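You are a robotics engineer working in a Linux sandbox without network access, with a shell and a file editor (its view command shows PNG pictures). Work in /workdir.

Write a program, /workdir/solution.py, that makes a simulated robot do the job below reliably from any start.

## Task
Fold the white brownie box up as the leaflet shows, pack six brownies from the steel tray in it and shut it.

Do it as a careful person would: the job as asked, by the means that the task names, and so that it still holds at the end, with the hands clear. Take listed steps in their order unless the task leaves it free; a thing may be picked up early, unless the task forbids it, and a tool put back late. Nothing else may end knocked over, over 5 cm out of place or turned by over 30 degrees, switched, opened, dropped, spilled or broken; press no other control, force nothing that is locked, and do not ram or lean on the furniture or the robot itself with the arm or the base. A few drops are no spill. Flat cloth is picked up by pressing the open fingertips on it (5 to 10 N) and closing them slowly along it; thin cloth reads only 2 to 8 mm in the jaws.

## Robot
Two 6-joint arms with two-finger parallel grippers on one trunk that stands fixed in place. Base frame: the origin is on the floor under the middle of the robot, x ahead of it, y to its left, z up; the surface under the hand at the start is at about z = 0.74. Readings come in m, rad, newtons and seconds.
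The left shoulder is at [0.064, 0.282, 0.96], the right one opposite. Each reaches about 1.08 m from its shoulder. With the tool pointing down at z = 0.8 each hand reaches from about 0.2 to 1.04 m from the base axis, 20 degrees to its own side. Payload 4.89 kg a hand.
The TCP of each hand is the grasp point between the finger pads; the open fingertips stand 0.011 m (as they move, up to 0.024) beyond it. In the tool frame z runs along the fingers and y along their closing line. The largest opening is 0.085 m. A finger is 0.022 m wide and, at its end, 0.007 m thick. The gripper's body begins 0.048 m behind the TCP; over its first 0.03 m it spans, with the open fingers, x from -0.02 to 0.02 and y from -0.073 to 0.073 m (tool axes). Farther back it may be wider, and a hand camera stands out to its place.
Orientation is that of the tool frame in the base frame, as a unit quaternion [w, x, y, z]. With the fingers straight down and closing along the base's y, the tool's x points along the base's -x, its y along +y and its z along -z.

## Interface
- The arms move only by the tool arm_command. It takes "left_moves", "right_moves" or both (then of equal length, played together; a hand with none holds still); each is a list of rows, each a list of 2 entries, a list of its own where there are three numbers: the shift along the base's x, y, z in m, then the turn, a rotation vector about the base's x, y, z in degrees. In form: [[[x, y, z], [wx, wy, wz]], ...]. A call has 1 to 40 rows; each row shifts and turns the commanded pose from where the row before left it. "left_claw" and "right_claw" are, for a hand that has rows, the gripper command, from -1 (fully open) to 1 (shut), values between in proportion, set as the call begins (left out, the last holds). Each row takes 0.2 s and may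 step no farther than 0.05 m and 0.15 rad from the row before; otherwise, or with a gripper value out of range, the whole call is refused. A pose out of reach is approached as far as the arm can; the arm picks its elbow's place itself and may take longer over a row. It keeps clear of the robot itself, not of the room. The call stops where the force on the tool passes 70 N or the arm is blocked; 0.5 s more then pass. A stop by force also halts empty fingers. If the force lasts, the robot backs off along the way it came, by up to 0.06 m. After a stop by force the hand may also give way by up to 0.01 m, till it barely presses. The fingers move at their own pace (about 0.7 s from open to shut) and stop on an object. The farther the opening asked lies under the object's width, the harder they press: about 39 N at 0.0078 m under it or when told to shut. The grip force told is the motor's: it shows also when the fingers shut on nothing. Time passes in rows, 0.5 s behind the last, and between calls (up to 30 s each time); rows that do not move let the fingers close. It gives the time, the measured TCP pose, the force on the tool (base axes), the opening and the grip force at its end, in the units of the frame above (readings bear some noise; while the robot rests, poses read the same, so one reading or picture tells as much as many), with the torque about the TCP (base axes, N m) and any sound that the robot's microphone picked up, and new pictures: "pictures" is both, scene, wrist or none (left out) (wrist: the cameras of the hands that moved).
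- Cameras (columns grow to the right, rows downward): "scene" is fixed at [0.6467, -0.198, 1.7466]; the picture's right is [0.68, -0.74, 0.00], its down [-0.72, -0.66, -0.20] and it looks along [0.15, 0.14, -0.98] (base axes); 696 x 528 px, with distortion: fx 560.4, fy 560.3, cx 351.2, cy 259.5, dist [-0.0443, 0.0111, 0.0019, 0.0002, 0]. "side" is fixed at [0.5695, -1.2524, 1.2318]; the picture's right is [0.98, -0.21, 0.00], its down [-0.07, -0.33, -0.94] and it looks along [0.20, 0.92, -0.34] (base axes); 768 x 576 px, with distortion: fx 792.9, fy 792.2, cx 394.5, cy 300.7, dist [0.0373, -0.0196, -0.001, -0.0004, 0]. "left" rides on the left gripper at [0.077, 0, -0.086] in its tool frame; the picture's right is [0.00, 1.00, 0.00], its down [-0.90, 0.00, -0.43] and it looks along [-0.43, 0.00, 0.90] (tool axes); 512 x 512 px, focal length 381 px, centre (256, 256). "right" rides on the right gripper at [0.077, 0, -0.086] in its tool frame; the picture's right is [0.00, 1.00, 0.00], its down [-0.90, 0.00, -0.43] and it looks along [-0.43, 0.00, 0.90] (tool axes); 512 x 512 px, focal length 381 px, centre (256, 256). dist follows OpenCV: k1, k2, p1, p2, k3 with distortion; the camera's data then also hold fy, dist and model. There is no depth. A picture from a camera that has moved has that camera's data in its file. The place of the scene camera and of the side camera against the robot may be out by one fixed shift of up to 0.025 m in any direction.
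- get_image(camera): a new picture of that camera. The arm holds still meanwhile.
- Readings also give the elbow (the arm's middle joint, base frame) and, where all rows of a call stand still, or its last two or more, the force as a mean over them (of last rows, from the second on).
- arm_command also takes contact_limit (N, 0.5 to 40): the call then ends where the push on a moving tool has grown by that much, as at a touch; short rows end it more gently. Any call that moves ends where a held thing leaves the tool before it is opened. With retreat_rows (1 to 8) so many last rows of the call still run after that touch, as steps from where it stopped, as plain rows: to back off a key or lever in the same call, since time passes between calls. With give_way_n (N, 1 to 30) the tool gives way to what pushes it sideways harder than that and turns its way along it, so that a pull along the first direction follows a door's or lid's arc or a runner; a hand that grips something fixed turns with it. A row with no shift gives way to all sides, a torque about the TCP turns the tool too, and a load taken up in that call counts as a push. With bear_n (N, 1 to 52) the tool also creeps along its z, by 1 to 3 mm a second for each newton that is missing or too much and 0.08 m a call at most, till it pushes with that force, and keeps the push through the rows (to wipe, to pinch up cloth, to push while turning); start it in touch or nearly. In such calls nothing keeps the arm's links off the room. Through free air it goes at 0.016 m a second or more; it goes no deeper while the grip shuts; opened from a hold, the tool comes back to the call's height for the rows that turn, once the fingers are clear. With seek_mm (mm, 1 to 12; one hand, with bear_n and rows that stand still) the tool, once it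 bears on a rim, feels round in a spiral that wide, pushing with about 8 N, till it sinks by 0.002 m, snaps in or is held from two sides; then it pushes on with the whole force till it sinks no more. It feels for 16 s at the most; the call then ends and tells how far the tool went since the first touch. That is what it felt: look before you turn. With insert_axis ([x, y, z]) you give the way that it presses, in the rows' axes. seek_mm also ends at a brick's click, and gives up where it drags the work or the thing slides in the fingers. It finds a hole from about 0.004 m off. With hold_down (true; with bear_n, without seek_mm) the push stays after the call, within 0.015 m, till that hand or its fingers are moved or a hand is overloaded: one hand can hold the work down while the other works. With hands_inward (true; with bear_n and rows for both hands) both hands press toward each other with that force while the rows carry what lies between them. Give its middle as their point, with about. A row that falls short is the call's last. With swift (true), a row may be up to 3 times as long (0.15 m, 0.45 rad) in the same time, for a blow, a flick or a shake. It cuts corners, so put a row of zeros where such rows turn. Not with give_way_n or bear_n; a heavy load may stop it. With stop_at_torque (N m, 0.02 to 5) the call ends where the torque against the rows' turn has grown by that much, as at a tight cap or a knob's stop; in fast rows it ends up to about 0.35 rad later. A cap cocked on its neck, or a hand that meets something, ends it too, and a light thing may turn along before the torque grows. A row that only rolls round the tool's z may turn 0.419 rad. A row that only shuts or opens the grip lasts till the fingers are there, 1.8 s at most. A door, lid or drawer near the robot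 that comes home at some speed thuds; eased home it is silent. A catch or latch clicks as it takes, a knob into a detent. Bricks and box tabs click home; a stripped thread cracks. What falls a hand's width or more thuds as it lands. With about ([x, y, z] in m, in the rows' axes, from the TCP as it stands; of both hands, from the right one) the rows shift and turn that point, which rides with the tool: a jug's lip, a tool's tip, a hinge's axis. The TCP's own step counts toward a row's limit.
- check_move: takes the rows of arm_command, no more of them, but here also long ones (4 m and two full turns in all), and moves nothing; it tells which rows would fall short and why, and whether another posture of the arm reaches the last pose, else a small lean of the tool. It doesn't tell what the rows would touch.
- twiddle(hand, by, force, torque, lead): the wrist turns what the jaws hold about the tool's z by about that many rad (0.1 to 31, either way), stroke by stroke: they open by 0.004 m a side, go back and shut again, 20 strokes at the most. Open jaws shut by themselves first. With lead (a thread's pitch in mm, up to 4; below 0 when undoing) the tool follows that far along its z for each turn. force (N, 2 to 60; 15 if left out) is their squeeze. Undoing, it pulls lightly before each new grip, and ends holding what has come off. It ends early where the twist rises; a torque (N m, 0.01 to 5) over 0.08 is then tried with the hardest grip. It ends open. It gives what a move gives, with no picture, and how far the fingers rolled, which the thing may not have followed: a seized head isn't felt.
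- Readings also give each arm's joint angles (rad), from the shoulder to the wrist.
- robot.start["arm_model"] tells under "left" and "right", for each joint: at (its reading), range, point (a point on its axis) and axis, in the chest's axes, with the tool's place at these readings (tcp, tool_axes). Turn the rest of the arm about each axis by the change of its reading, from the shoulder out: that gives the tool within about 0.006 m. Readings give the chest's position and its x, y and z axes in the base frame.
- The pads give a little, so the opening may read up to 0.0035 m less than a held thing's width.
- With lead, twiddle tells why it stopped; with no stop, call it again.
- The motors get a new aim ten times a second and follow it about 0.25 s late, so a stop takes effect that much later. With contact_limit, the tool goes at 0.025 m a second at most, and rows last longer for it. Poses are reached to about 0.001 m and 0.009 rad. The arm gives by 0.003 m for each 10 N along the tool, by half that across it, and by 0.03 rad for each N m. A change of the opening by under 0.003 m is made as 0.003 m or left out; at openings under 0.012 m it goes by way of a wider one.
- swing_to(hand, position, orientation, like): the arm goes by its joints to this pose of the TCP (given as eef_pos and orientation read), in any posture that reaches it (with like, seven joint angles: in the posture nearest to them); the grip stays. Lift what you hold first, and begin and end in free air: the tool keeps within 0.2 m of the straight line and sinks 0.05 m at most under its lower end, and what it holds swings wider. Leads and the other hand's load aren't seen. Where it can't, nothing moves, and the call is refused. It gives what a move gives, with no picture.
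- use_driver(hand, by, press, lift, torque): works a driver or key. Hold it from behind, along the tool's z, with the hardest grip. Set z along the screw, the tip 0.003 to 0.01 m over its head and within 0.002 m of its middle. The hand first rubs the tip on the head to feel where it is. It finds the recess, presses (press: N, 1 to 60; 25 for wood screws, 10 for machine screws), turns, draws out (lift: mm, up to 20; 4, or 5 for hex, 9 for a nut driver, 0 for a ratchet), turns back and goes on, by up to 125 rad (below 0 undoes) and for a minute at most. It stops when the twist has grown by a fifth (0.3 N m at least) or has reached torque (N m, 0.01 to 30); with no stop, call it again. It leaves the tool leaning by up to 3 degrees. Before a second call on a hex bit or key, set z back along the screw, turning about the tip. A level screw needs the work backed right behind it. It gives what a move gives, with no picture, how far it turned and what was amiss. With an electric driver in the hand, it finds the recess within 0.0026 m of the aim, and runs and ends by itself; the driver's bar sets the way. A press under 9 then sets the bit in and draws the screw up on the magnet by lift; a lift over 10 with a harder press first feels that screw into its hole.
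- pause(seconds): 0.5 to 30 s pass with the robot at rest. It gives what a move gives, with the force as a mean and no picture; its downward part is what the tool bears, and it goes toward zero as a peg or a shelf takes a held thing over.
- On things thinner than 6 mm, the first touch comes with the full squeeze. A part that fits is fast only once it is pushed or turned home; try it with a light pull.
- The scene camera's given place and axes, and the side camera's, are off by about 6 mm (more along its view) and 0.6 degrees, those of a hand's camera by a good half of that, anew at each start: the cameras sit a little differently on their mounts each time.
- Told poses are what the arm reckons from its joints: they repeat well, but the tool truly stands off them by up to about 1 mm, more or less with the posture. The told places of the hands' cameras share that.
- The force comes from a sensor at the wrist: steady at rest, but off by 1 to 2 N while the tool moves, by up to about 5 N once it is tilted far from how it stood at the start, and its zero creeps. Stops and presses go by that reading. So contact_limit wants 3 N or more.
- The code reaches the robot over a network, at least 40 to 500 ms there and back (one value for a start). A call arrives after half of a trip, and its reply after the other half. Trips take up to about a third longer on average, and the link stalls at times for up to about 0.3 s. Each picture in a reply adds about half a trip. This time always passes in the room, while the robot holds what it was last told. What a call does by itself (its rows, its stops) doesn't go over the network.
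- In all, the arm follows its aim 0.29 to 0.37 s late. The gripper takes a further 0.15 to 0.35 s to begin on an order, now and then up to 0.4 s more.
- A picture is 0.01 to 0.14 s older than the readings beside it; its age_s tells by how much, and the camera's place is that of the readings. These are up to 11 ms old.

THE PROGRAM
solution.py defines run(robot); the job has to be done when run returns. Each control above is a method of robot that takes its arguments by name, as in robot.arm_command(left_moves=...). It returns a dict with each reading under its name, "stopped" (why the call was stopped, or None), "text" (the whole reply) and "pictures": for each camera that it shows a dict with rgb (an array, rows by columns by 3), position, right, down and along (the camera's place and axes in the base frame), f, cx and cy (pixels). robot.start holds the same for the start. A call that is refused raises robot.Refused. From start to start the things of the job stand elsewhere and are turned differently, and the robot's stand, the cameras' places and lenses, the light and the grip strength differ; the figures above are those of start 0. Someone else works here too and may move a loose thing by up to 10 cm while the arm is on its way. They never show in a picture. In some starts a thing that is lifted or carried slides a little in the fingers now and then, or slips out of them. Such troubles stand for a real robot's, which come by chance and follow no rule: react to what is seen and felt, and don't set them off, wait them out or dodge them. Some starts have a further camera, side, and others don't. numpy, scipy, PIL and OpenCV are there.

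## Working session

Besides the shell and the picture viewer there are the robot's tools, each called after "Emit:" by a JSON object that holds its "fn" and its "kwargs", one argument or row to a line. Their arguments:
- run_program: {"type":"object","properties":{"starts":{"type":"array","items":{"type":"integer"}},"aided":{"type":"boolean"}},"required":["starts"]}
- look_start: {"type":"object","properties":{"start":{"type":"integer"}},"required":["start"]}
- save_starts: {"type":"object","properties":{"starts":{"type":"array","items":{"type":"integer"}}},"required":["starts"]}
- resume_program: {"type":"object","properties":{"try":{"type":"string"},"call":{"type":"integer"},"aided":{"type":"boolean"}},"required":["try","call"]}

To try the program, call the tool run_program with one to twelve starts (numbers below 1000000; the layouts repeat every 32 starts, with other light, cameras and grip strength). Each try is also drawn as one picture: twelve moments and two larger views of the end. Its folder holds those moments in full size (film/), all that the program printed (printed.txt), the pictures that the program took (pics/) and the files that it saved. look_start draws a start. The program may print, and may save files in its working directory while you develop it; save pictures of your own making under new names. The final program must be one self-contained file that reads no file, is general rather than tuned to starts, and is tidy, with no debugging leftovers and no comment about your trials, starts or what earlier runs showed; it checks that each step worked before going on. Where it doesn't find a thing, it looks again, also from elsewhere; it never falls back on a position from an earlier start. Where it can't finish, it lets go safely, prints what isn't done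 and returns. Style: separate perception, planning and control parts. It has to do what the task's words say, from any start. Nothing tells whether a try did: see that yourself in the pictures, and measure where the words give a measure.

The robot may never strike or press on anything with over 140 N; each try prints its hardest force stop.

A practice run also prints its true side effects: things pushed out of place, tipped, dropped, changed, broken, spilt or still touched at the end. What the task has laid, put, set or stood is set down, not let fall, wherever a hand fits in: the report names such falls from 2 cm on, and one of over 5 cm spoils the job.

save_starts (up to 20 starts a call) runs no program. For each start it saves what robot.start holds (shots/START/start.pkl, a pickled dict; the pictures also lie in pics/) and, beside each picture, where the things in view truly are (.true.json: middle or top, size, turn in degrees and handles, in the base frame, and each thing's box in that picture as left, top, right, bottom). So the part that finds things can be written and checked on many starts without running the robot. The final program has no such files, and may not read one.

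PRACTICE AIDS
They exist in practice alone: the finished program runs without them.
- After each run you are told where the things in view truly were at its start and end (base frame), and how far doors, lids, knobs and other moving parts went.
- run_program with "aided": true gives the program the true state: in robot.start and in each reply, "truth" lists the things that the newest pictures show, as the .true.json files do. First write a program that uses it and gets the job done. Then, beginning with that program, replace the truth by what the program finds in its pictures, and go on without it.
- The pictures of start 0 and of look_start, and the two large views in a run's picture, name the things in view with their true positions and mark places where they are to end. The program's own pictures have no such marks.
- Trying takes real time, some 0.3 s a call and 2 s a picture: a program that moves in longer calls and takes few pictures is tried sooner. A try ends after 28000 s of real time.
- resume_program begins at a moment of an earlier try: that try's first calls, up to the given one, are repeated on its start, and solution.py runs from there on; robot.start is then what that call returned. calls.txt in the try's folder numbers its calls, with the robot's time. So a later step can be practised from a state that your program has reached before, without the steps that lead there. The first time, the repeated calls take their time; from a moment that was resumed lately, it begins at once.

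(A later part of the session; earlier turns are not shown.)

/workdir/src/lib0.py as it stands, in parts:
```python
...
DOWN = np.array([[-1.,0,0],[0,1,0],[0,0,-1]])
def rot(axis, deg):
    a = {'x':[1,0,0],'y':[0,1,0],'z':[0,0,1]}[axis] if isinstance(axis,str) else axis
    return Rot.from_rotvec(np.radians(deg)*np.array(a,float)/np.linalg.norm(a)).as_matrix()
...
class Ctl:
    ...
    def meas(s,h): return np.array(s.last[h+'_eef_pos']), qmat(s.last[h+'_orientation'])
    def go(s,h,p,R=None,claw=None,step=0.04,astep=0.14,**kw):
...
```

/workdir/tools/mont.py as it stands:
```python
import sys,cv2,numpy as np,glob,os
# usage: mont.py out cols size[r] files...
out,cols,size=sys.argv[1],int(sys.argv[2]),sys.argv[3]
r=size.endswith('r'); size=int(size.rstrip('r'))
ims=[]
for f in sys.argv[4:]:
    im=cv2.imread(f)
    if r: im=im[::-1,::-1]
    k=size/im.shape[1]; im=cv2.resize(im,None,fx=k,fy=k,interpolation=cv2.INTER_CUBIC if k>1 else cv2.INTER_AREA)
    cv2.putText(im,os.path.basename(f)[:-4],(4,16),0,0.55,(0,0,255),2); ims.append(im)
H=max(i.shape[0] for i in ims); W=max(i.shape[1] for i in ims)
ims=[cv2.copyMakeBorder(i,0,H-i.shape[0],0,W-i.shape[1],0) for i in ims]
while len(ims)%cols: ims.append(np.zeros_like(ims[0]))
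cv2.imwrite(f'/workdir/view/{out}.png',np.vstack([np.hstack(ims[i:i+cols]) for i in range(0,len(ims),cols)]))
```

View /workdir/view/a.png

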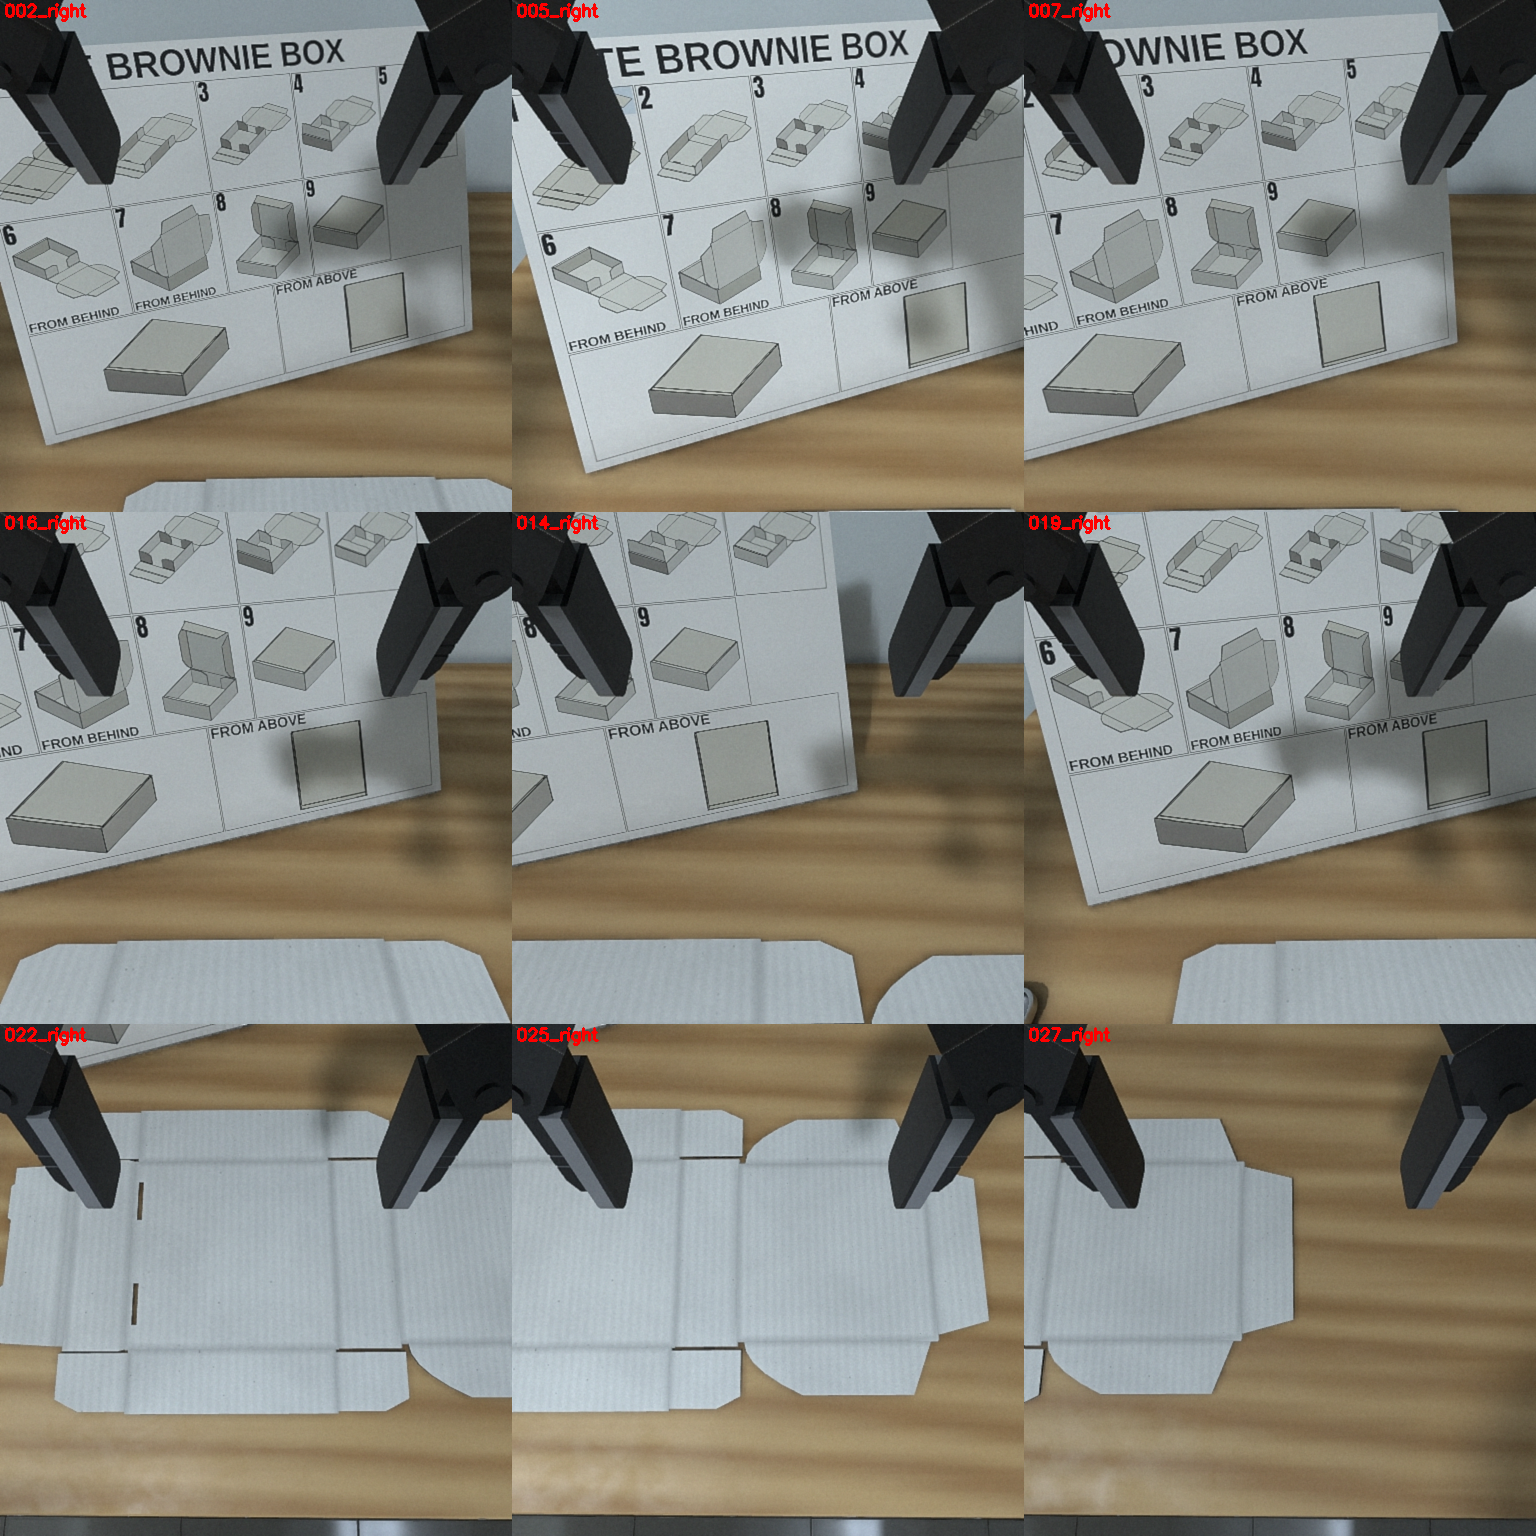

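```bash
cd /workdir/runs/003_start0/pics; python3 - <<'E'
import cv2,numpy as np
a=cv2.imread('005_right.png')[::-1,::-1][70:350,0:460]
b=cv2.imread('007_right.png')[::-1,::-1][50:330,0:460]
cv2.imwrite('/workdir/view/a.png',cv2.resize(np.vstack([a,b]),None,fx=3,fy=3,interpolation=cv2.INTER_CUBIC))
E
```

```text
(no output)
```

View /workdir/view/a.png

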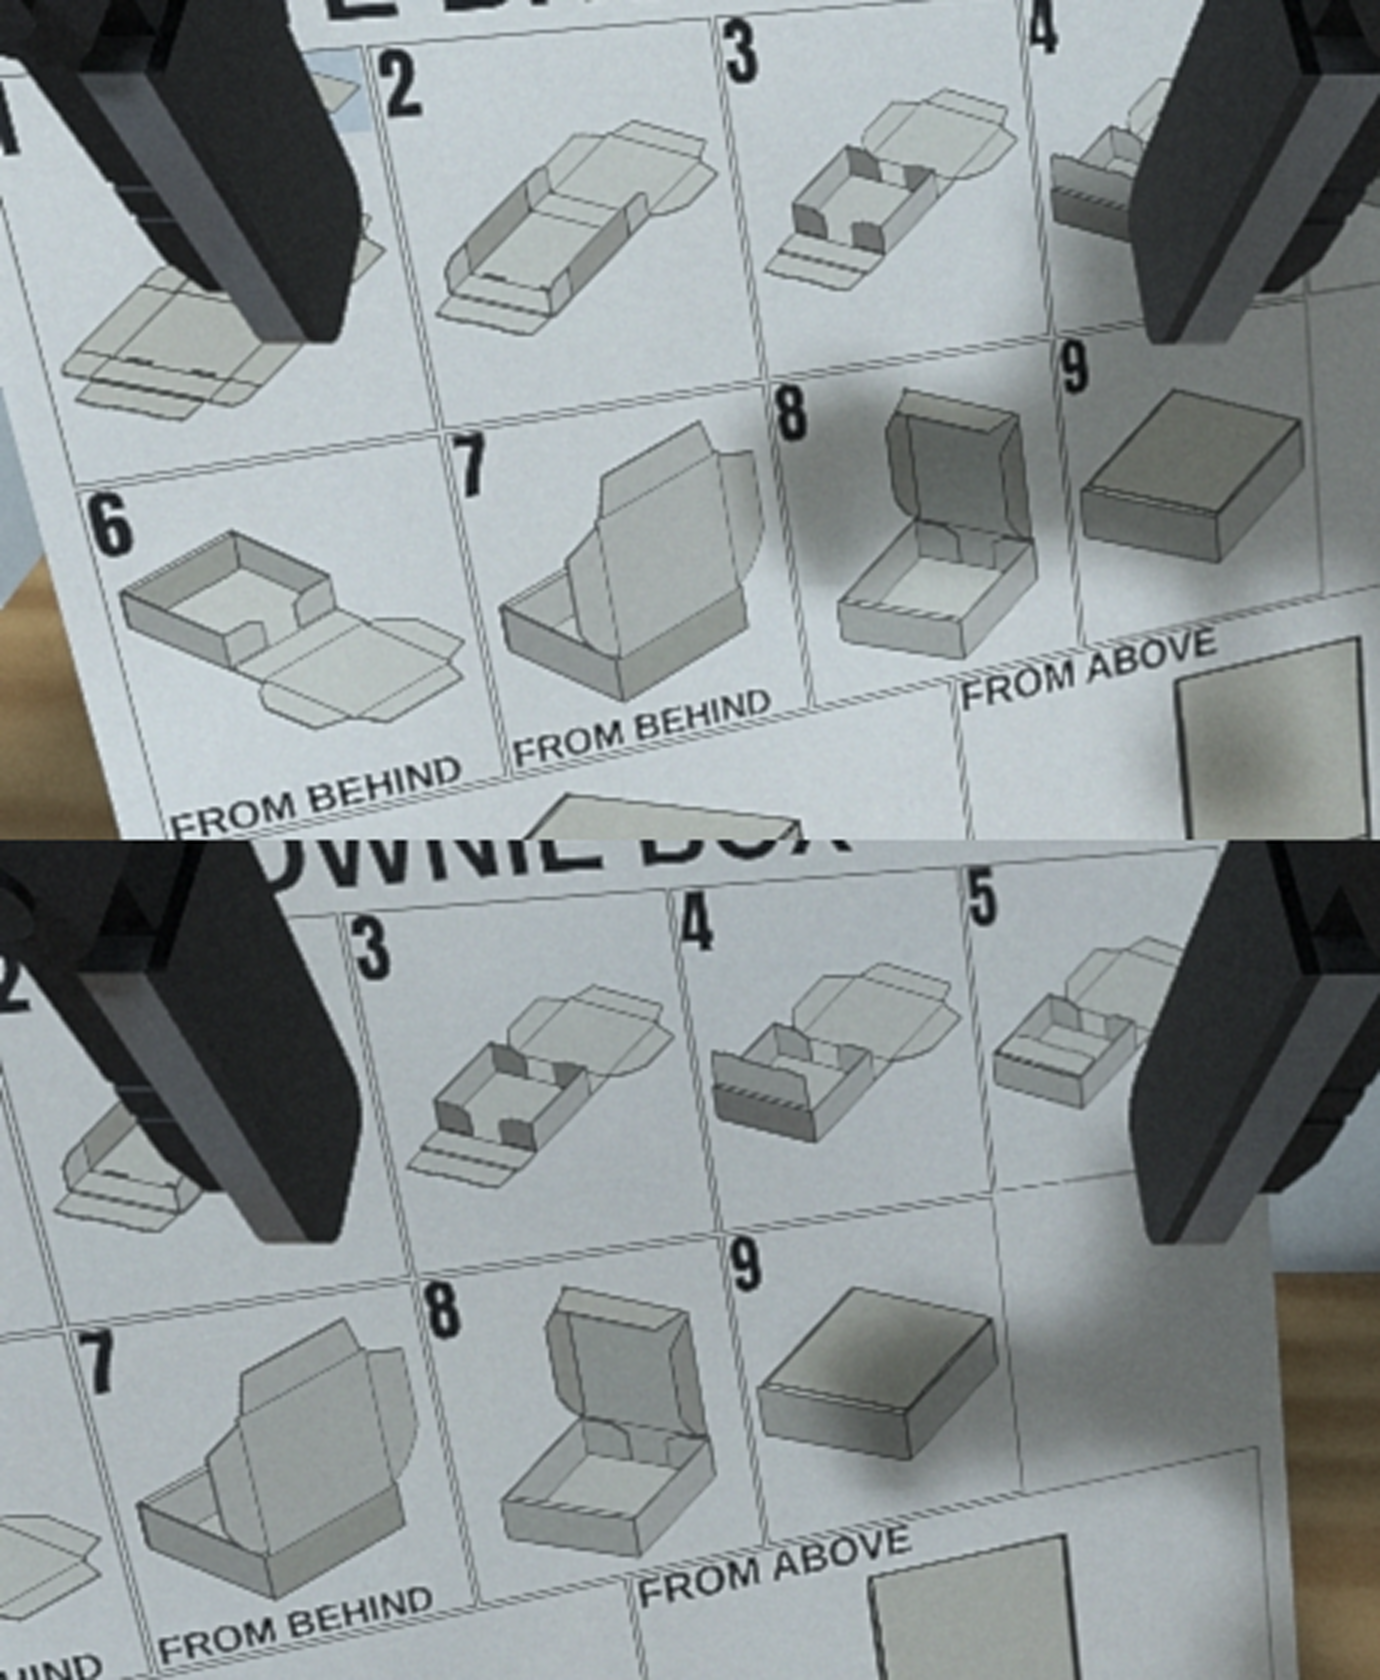

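```bash
cd /workdir; cat > tools/cam.py <<'E'
import json,cv2,numpy as np
def load(p):
    c=json.load(open(p[:-4]+'.json')); c['rgb']=cv2.imread(p)[:,:,::-1].copy(); return c
def proj(c,P):
    P=np.asarray(P,float); d=P-np.array(c['position'])
    z=d@np.array(c['along']); x=d@np.array(c['right'])/z; y=d@np.array(c['down'])/z
    if 'dist' in c:
        k1,k2,p1,p2,k3=c['dist']; r=x*x+y*y; g=1+k1*r+k2*r*r+k3*r**3
        x,y=x*g+2*p1*x*y+p2*(r+2*x*x), y*g+p1*(r+2*y*y)+2*p2*x*y
    return np.stack([c['f']*x+c['cx'],c.get('fy',c['f'])*y+c['cy']],-1)
def rect(c,org,yaw,us,vs,z):
    a=np.radians(yaw); U,V=np.meshgrid(us,vs,indexing='ij')
    P=np.stack([org[0]+np.cos(a)*U-np.sin(a)*V,org[1]+np.sin(a)*U+np.cos(a)*V,np.full_like(U,z)],-1)
    m=(proj(c,P)-0.5).astype(np.float32)
    return cv2.remap(c['rgb'],m[...,0],m[...,1],cv2.INTER_CUBIC)
E
python3 - <<'E'
import sys; sys.path.insert(0,'tools')
from cam import *
us=np.arange(0.16,-0.16,-0.0004); vs=np.arange(0.22,-0.38,-0.0004)
o=[]
for f in ('022','025'):
    c=load(f'runs/003_start0/pics/{f}_right.png'); im=rect(c,(0.8172,-0.1536),0.6,us,vs,0.743)[:,:,::-1].copy()
    for u in range(-160,161,20):
        r=int((160-u)/0.4); cv2.line(im,(0,r),(12,r),(0,0,255)); cv2.putText(im,str(u),(14,r+4),0,0.4,(0,0,255))
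        for v in range(-380,221,20): cv2.circle(im,(int((220-v)/0.4),r),1,(0,0,255))
    for v in range(-380,221,20):
        r=int((220-v)/0.4); cv2.putText(im,str(v),(r-10,20),0,0.4,(0,0,255))
    o.append(im)
cv2.imwrite('view/a.png',np.vstack(o))
o=[]
for s in range(32):
    c=load(f'shots/{s}/pics/000_scene.png'); im=rect(c,(0,0),0,np.arange(1.2,0.4,-0.004),np.arange(0.45,-0.75,-0.004),0.74)[:,:,::-1].copy()
    for x in np.arange(0.5,1.2,0.1):
        for y in np.arange(-0.7,0.45,0.1): cv2.circle(im,(round((0.45-y)/0.004),round((1.2-x)/0.004)),1 if abs(y)>0.01 else 2,(0,0,255) if abs(x-0.6)>0.01 else (255,0,0))
    cv2.putText(im,str(s),(4,14),0,0.5,(0,0,255),2); o.append(im)
o+= [o[0]*0]*4
cv2.imwrite('view/b.png',np.vstack([np.hstack(o[i:i+6]) for i in range(0,36,6)]))
E
```

```text
(no output)
```

View /workdir/view/a.png

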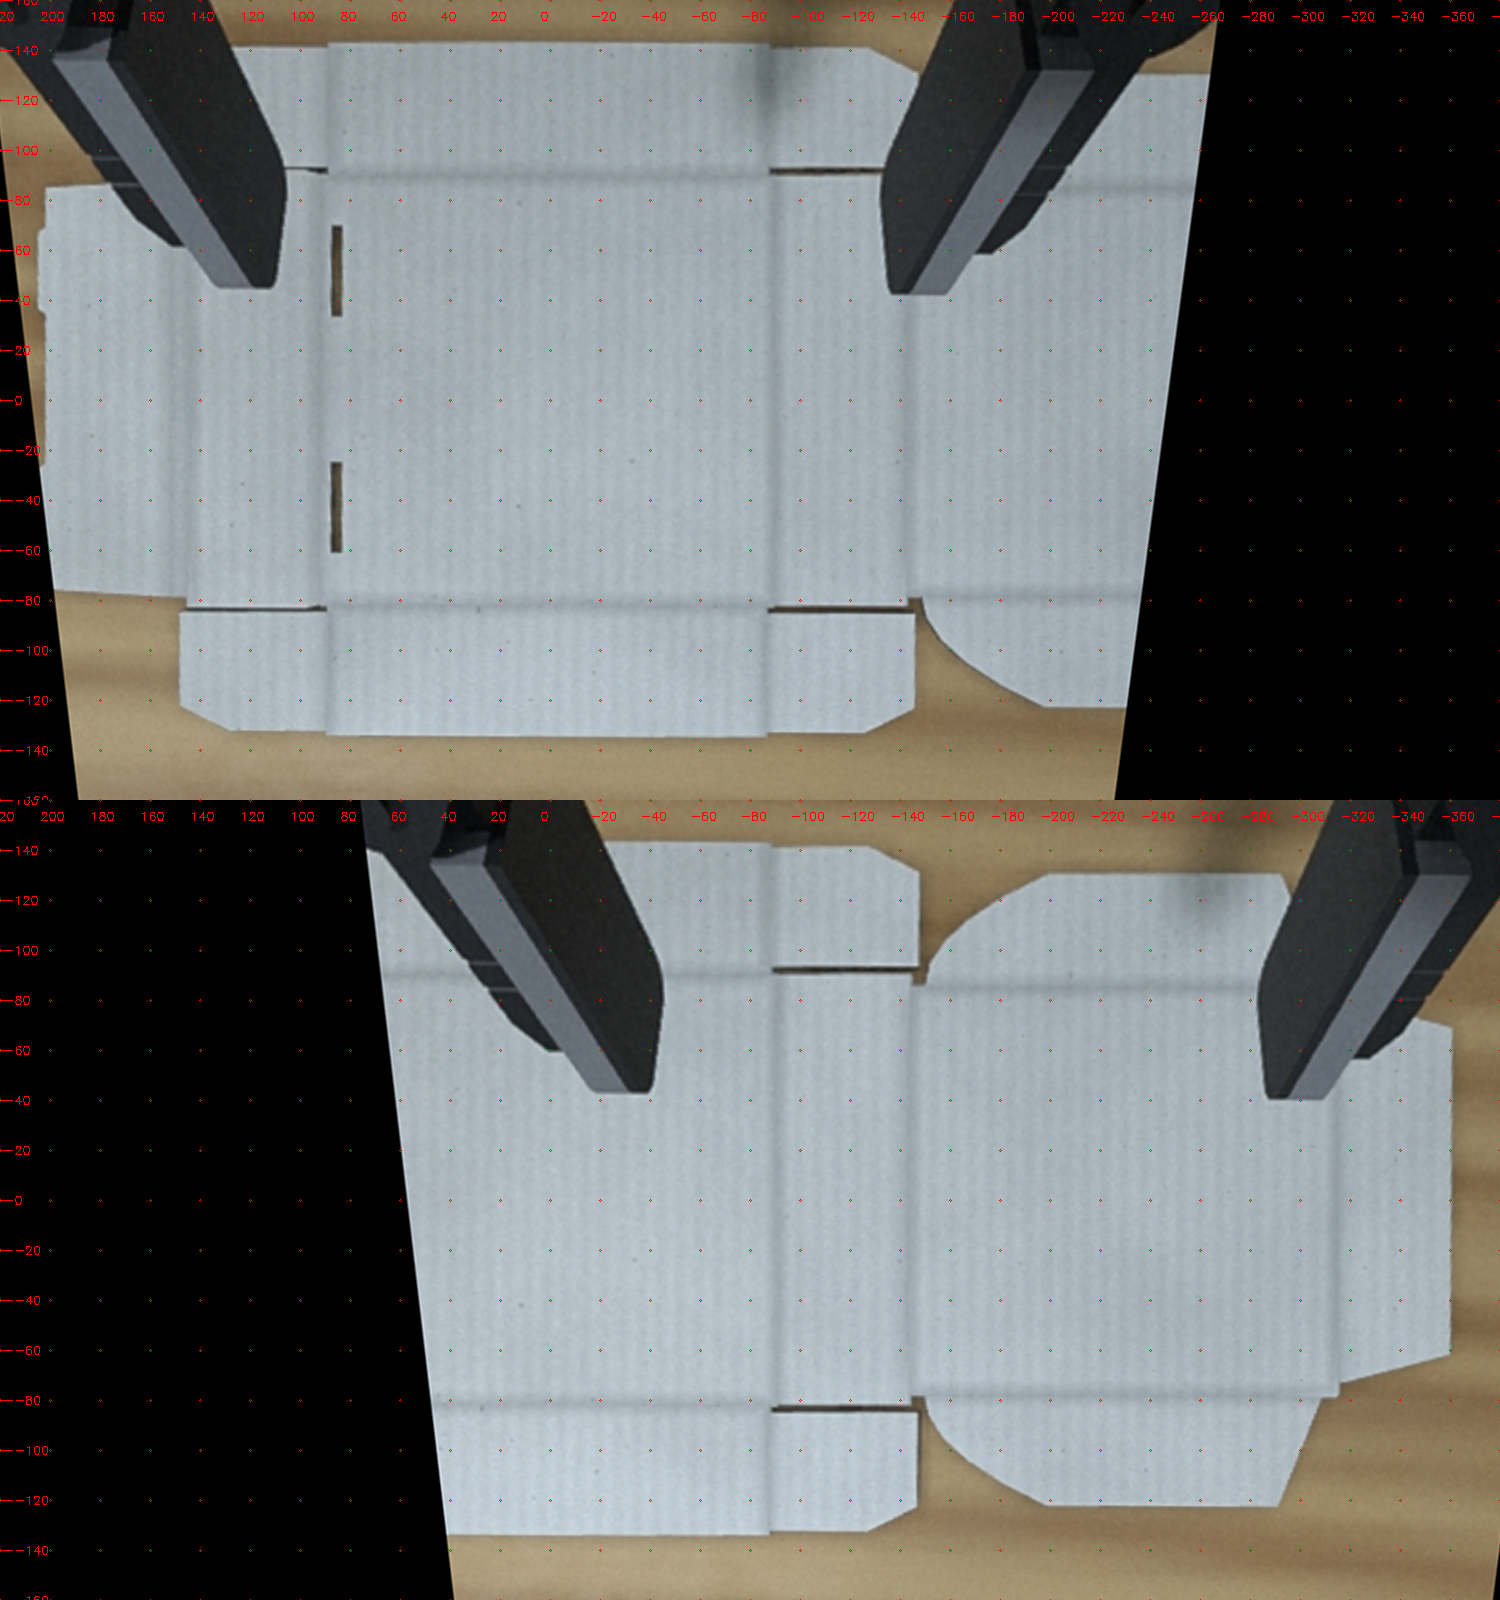

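View /workdir/view/b.png

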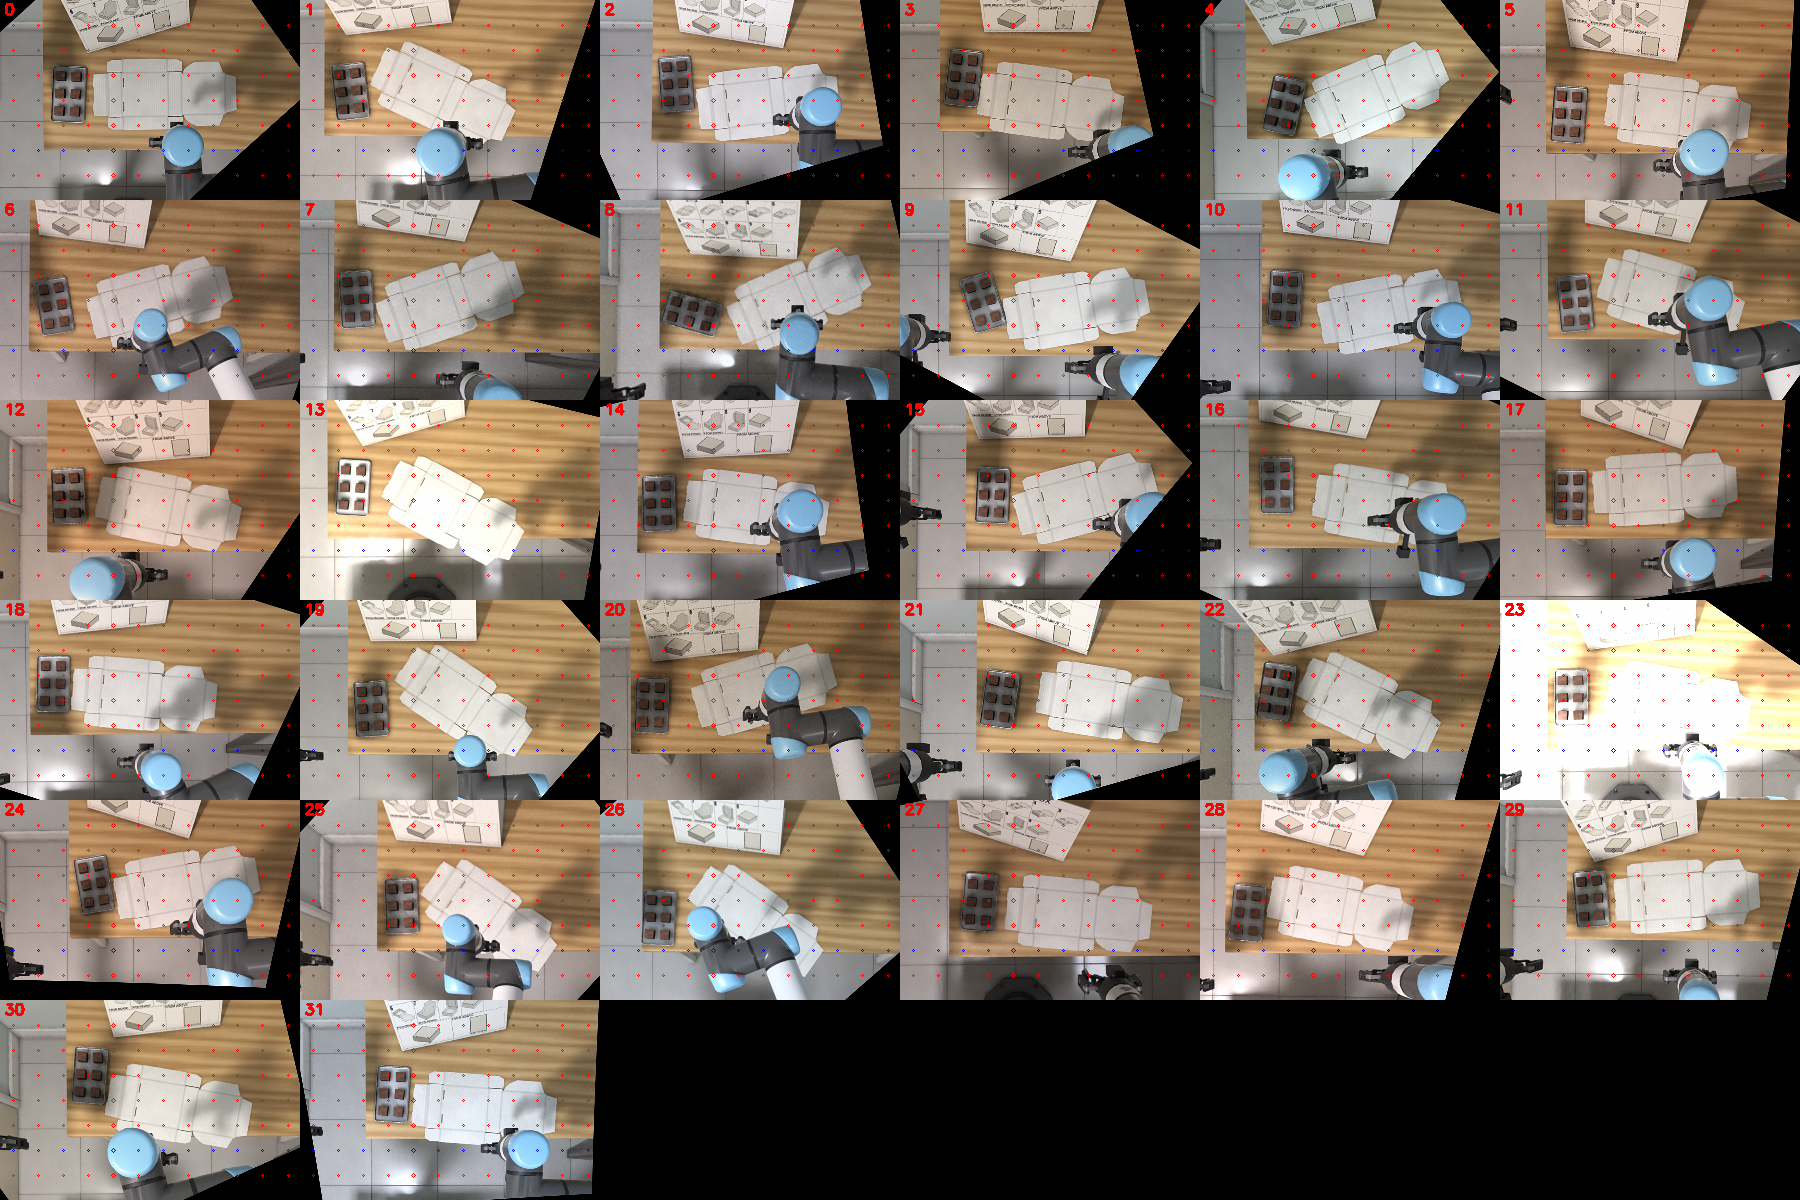

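```bash
cd /workdir; cat >> src/lib0.py <<'E'
    def path(s,h,poses,claw=None,step=0.04,astep=0.14,**kw):
        p0,R0=s.cmd[h]; rows=[]
        for p,R in poses:
            p=np.array(p,float); rv=Rot.from_matrix(R@R0.T).as_rotvec()
            n=max(1,int(np.ceil(max(np.linalg.norm(p-p0)/step,np.linalg.norm(rv)/astep))))
            rows+=[[list((p-p0)/n),list(np.degrees(rv)/n)]]*n; p0,R0=p,R
        while rows:
            a={h+'_moves':rows[:40]}; rows=rows[40:]
            if claw is not None: a[h+'_claw']=claw
            s.last=s.robot.arm_command(**a,**kw)
            if s.last['stopped']: print('STOP',s.last['stopped']); s.cmd[h]=s.meas(h); return s.last
        s.cmd[h]=(p0,R0)
        return s.last
    def rep(s,tag='',hands=('left','right')):
        r=s.last
        extra=[l for l in r['text'].split('\n') if not l.startswith(('t:','left_','right_','chest')) and 'joints allow' not in l]
        print(tag,'t=%.1f'%r['t'],*['%s %s F%s w%.4f'%(h[0],r[h+'_eef_pos'],r[h+'_wrist_force'],r[h+'_grip_width']) for h in hands],extra or '')
        if 'truth' in r: print('      ',tru(r))
def tru(r):
    o=[]
    for x in r['truth']:
        if x['name']=='white brownie box': o.append('BOX %s %s %s|'%(x['centre'],x['yaw'],x['tilt']))
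    for x in sorted(r['truth'],key=lambda x:x['name']):
        if 'now' in x: o.append('%s=%.0f'%(''.join(w[0] for w in x['name'].split()[3:]),x['now']))
    return ' '.join(o)
def at(P,R,q): return np.array(P,float)-R@np.array(q,float),R
E
cat src/lib0.py > solution.py; cat >> solution.py <<'E'
def run(robot):
    c=Ctl(robot)
    c.go('right',[0.70,-0.55,0.80],DOWN,claw=1)
    c.go('right',[0.70,-0.55,0.772]); c.rep('above')
    c.go('right',[0.70,-0.55,0.75],step=0.001,contact_limit=4); c.rep('touch closed')
    c.go('right',[0.70,-0.55,0.775]); c.go('right',[0.70,-0.55,0.775],claw=-1);  c.go('right',[0.70,-0.55,0.76]); c.rep('above')
    c.go('right',[0.70,-0.55,0.74],step=0.001,contact_limit=4); c.rep('touch open')
    c.go('right',[0.70,-0.55,0.80]); c.go('right',[0.70,-0.55,0.80],claw=1)
    RL=rot('z',-60)@rot('y',-35)@DOWN
    c.path('left',[at([0.85,-0.10,0.85],RL,[0,0,.024]),at([0.85,-0.10,0.755],RL,[0,0,.024])],claw=1); c.rep('L above')
    c.path('left',[at([0.85,-0.10,0.735],RL,[0,0,.024])],step=0.001,contact_limit=15); c.rep('L down')
    R=rot('y',-12)@DOWN
    q=[-0.006,0,0.024]
    c.path('right',[at([0.668,-0.2,0.80],R,q),at([0.668,-0.2,0.75],R,q)]); c.rep('R above')
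    c.path('right',[at([0.668,-0.2,0.735],R,q)],step=0.001,contact_limit=3,pictures='both'); c.rep('R touch')
    robot.get_image(camera='side')
    p=c.meas('right')[0]+[0,0,0.0015]
    c.go('right',p); c.rep('up')
    c.go('right',p+[0.02,0,0],step=0.001,contact_limit=3,pictures='both'); c.rep('edge')
    p=c.meas('right')[0]
    for a in (5,10,20,30,45,60):
        r=0.051
        c.go('right',p+[0.052-r*np.cos(np.radians(a)),0,r*np.sin(np.radians(a))],step=0.003); c.rep('arc%d'%a)
        print('   ',tru(robot.get_image(camera='side')))
E
```

```text
(no output)
```

Emit:
{"fn": "run_program", "kwargs": {
  "starts": [0],
  "aided": true
}}

```text
start 0: the program ran to its end; ended at 49 s after 28 calls; force stops 0; side effects: brownie box is still touched; picture: runs/004_start0/film.png
truly, at the start (base frame, m): white brownie box middle [0.817, -0.154, 0.741], turned -179.0 degrees; brownie middle [0.82, 0.176, 0.753], turned -90.0 degrees; white brownie box inside top [0.817, -0.155, 0.743], turned -179.0 degrees; brownie middle [0.888, 0.173, 0.753], turned -93.0 degrees; brownie middle [0.752, 0.18, 0.753], turned -96.0 degrees; brownie middle [0.817, 0.116, 0.753], turned -96.0 degrees; brownie middle [0.749, 0.12, 0.753], turned -93.0 degrees; brownie middle [0.885, 0.113, 0.753], turned -90.0 degrees; white brownie box right back ear middle [0.705, -0.272, 0.741], turned to 0.0 degrees (shut 90.0, open 0.0); white brownie box right side middle [0.704, -0.155, 0.741], turned to 0.0 degrees (shut 90.0, open 0.0); white brownie box right lid wing middle [0.717, -0.389, 0.741], turned to 0.0 degrees (shut 90.0, open 0.0); white brownie box back wall middle [0.818, -0.272, 0.741], turned to -0.0 degrees (shut 90.0, open 0.0); steel tray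 middle [0.818, 0.146, 0.745], turned -93.0 degrees; white brownie box right front ear middle [0.703, -0.037, 0.741], turned to -0.0 degrees (shut 90.0, open 0.0); white brownie box lid middle [0.82, -0.385, 0.741], turned to 0.0 degrees (shut 90.0, open 0.0); white brownie box front wall middle [0.816, -0.035, 0.741], turned to -0.0 degrees (shut 90.0, open 0.0)
truly, at the end (base frame, m): white brownie box middle [0.818, -0.153, 0.742], turned -179.0 degrees; brownie middle [0.82, 0.176, 0.753], turned -90.0 degrees; white brownie box inside top [0.818, -0.155, 0.743], turned -179.0 degrees; brownie middle [0.888, 0.173, 0.753], turned -93.0 degrees; brownie middle [0.752, 0.18, 0.753], turned -96.0 degrees; brownie middle [0.817, 0.116, 0.753], turned -96.0 degrees; brownie middle [0.749, 0.12, 0.753], turned -93.0 degrees; brownie middle [0.885, 0.113, 0.753], turned -90.0 degrees; white brownie box front wall middle [0.816, -0.035, 0.742], turned to 0.0 degrees (shut 90.0, open 0.0); white brownie box right side middle [0.704, -0.155, 0.741], turned to -0.0 degrees (shut 90.0, open 0.0); white brownie box wall top middle [0.816, -0.005, 0.742], turned to -0.0 degrees (shut 90.0, open 0.0); white brownie box right back ear middle [0.706, -0.272, 0.742], turned to 0.0 degrees (shut 90.0, open 0.0); white brownie box left front ear middle [0.929, -0.035, 0.742], turned to 0.0 degrees (shut 90.0, open 0.0); white brownie box left side middle [0.931, -0.152, 0.742], turned to 0.0 degrees (shut 90.0, open 0.0); white brownie box inner wall middle [0.816, 0.024, 0.742], turned to -0.0 degrees (shut 90.0, open 0.0); white brownie box right front ear middle [0.703, -0.037, 0.742], turned to 0.0 degrees (shut 90.0, open 0.0)
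truly, parts that move: white brownie box right back ear turns from 90 (shut) to 0 (open) degrees: 0 at the start, 0 to 0 on the way, 0 at the end; white brownie box right side turns from 90 (shut) to 0 (open) degrees: 0 at the start, 0 to 0 on the way, -0 at the end; white brownie box right lid wing turns from 90 (shut) to 0 (open) degrees: 0 at the start, 0 to 0 on the way, 0 at the end; white brownie box back wall turns from 90 (shut) to 0 (open) degrees: -0 at the start, -0 to -0 on the way, -0 at the end; white brownie box right front ear turns from 90 (shut) to 0 (open) degrees: -0 at the start, -0 to -0 on the way, 0 at the end; white brownie box lid turns from 90 (shut) to 0 (open) degrees: 0 at the start, 0 to 0 on the way, 0 at the end; white brownie box front wall turns from 90 (shut) to 0 (open) degrees: -0 at the start, -0 to -0 on the way, 0 at the end; white brownie box lid flap turns from 90 (shut) to 0 (open) degrees: 0 at the start, 0 to 0 on the way, -0 at the end
 r [0.6564, -0.2003, 0.7657] F[-0.9, 0.3, 1.2] w0.0000 ["stopped in row 11 (right hand): the force on the tool changed by as much as was asked; the commanded pose now lies on the row's line, as far along as the tool got"]
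       BOX [0.817, -0.153, 0.742] -179.0 0| fw=0 iw=-0 lfe=0 ls=0 rbe=0 rfe=0 rs=0 wt=-0
up t=33.2 l [0.843, -0.0877, 0.768] F[-1.7, 0.9, 1.1] w0.0000 r [0.6564, -0.2003, 0.7668] F[-0.9, 0.4, 0.7] w0.0000 
       BOX [0.817, -0.153, 0.742] -179.0 0| fw=0 iw=-0 lfe=0 ls=0 rbe=0 rfe=0 rs=0 wt=-0
edge t=38.2 l [0.843, -0.0877, 0.768] F[-1.3, 0.7, 0.9] w0.0000 r [0.6773, -0.2001, 0.767] F[-1.7, -0.1, 1.1] w0.0000 
       BOX [0.818, -0.153, 0.742] -179.0 0| fw=0 iw=-0 lfe=0 ls=0 rbe=0 rfe=0 rs=-0 wt=-0
arc5 t=39.6 l [0.843, -0.0878, 0.768] F[-1.2, 0.5, 1.1] w0.0000 r [0.6795, -0.2, 0.771] F[-1.2, -0.2, 0.2] w0.0000 
       BOX [0.818, -0.153, 0.742] -179.0 0| fw=0 iw=-0 lfe=0 ls=0 rbe=0 rfe=0 rs=-0 wt=-0
    BOX [0.818, -0.153, 0.742] -179.0 0| fw=0 iw=-0 lfe=0 ls=0 rbe=0 rfe=0 rs=-0 wt=-0
arc10 t=41.0 l [0.843, -0.0877, 0.768] F[-1.2, 0.6, 0.9] w0.0000 r [0.6801, -0.1992, 0.7758] F[-1.1, -0.4, 0.0] w0.0000 
       BOX [0.818, -0.153, 0.742] -179.0 0| fw=0 iw=-0 lfe=0 ls=0 rbe=0 rfe=0 rs=-0 wt=-0
    BOX [0.818, -0.153, 0.742] -179.0 0| fw=0 iw=-0 lfe=0 ls=0 rbe=0 rfe=0 rs=-0 wt=-0
arc20 t=42.7 l [0.843, -0.0878, 0.768] F[-1.5, 0.9, 1.2] w0.0000 r [0.6823, -0.2, 0.7842] F[-1.0, 0.1, 0.0] w0.0000 
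       BOX [0.818, -0.153, 0.742] -179.0 0| fw=0 iw=-0 lfe=0 ls=0 rbe=0 rfe=0 rs=-0 wt=-0
    BOX [0.818, -0.153, 0.742] -179.0 0| fw=0 iw=-0 lfe=0 ls=0 rbe=0 rfe=0 rs=-0 wt=-0
arc30 t=44.4 l [0.843, -0.0878, 0.768] F[-1.3, 0.8, 1.0] w0.0000 r [0.6869, -0.2, 0.7927] F[-1.0, 0.3, 0.1] w0.0000 
       BOX [0.818, -0.153, 0.742] -179.0 0| fw=0 iw=-0 lfe=0 ls=0 rbe=0 rfe=0 rs=-0 wt=-0
    BOX [0.818, -0.153, 0.742] -179.0 0| fw=0 iw=-0 lfe=0 ls=0 rbe=0 rfe=0 rs=-0 wt=-0
arc45 t=46.4 l [0.843, -0.0878, 0.768] F[-1.4, 0.6, 1.0] w0.0000 r [0.6946, -0.1998, 0.803] F[-1.1, 0.3, 0.1] w0.0000 
       BOX [0.818, -0.153, 0.742] -179.0 0| fw=0 iw=-0 lfe=0 ls=0 rbe=0 rfe=0 rs=-0 wt=-0
    BOX [0.818, -0.153, 0.742] -179.0 0| fw=0 iw=-0 lfe=0 ls=0 rbe=0 rfe=0 rs=-0 wt=-0
arc60 t=48.4 l [0.843, -0.0878, 0.768] F[-1.0, 0.9, 1.1] w0.0000 r [0.7052, -0.1997, 0.8109] F[-1.0, -0.1, -0.1] w0.0000 
       BOX [0.818, -0.153, 0.742] -179.0 0| fw=0 iw=-0 lfe=0 ls=0 rbe=0 rfe=0 rs=-0 wt=-0
    BOX [0.818, -0.153, 0.742] -179.0 0| fw=0 iw=-0 lfe=0 ls=0 rbe=0 rfe=0 rs=-0 wt=-0
```

```bash
cd /workdir; head -24 runs/004_start0/printed.txt | cut -c1-330 | grep -v BOX; ls runs/004_start0/pics | grep png | tr '\n' ' '; cd runs/004_start0/pics; python3 /workdir/tools/mont.py a 3 600 $(ls *.png | sed -n 5,10p)
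```

```text
above t=3.9 l [0.7018, 0.3057, 1.0142] F[0.1, 0.2, 0.4] w0.0853 r [0.6998, -0.5492, 0.7717] F[0.0, 0.1, 0.0] w0.0000 
STOP stopped in row 11 (right hand): the force on the tool changed by as much as was asked; the commanded pose now lies on the row's line, as far along as the tool got
touch closed t=6.8 l [0.7018, 0.3057, 1.0142] F[-0.2, -0.1, 0.2] w0.0853 r [0.7001, -0.5492, 0.7639] F[-0.1, -0.1, 0.9] w0.0000 ["stopped in row 11 (right hand): the force on the tool changed by as much as was asked; the commanded pose now lies on the row's line, as far along as the tool got"]
above t=11.0 l [0.7018, 0.3057, 1.0142] F[0.1, -0.4, 0.2] w0.0853 r [0.6994, -0.5499, 0.7602] F[0.0, 0.1, 0.3] w0.0850 
STOP stopped in row 13 (right hand): the force on the tool changed by as much as was asked; the commanded pose now lies on the row's line, as far along as the tool got
touch open t=14.2 l [0.7018, 0.3057, 1.0142] F[0.2, -0.2, 0.0] w0.0853 r [0.7, -0.5502, 0.7509] F[0.0, 0.5, 1.1] w0.0853 ["stopped in row 13 (right hand): the force on the tool changed by as much as was asked; the commanded pose now lies on the row's line, as far along as the tool got"]
L above t=21.6 l [0.8429, -0.088, 0.7753] F[-1.2, 0.5, 0.3] w0.0000 r [0.7, -0.5499, 0.7997] F[-0.1, 0.1, -0.4] w0.0000 
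STOP stopped in row 19 (left hand): the force on the tool changed by as much as was asked; the commanded pose now lies on the row's line, as far along as the tool got
L down t=25.9 l [0.8432, -0.0879, 0.7679] F[-1.2, 0.4, 1.8] w0.0000 r [0.6998, -0.55, 0.7999] F[-0.1, -0.1, -0.2] w0.0000 ["stopped in row 19 (left hand): the force on the tool changed by as much as was asked; the commanded pose now lies on the row's line, as far along as the tool got"]
R above t=29.0 l [0.843, -0.0878, 0.7679] F[-1.4, 0.5, 3.8] w0.0000 r [0.6564, -0.1995, 0.7733] F[-1.0, -0.2, 0.3] w0.0000 
STOP stopped in row 11 (right hand): the force on the tool changed by as much as was asked; the commanded pose now lies on the row's line, as far along as the tool got
R touch t=31.8 l [0.8429, -0.0877, 0.768] F[-0.8, 0.4, 2.2] w0.0000 r [0.6564, -0.2003, 0.7657] F[-0.9, 0.3, 1.2] w0.0000 ["stopped in row 11 (right hand): the force on the tool changed by as much as was asked; the commanded pose now lies on the row's line, as far along as the tool got"]
up t=33.2 l [0.843, -0.0877, 0.768] F[-1.7, 0.9, 1.1] w0.0000 r [0.6564, -0.2003, 0.7668] F[-0.9, 0.4, 0.7] w0.0000 
edge t=38.2 l [0.843, -0.0877, 0.768] F[-1.3, 0.7, 0.9] w0.0000 r [0.6773, -0.2001, 0.767] F[-1.7, -0.1, 1.1] w0.0000 
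000_left.png 000_right.png 000_scene.png 000_side.png 017_right.png 017_scene.png 018_side.png 020_right.png 020_scene.png 022_side.png 024_side.png 026_side.png 029_side.png 031_side.png 033_side.png 
```

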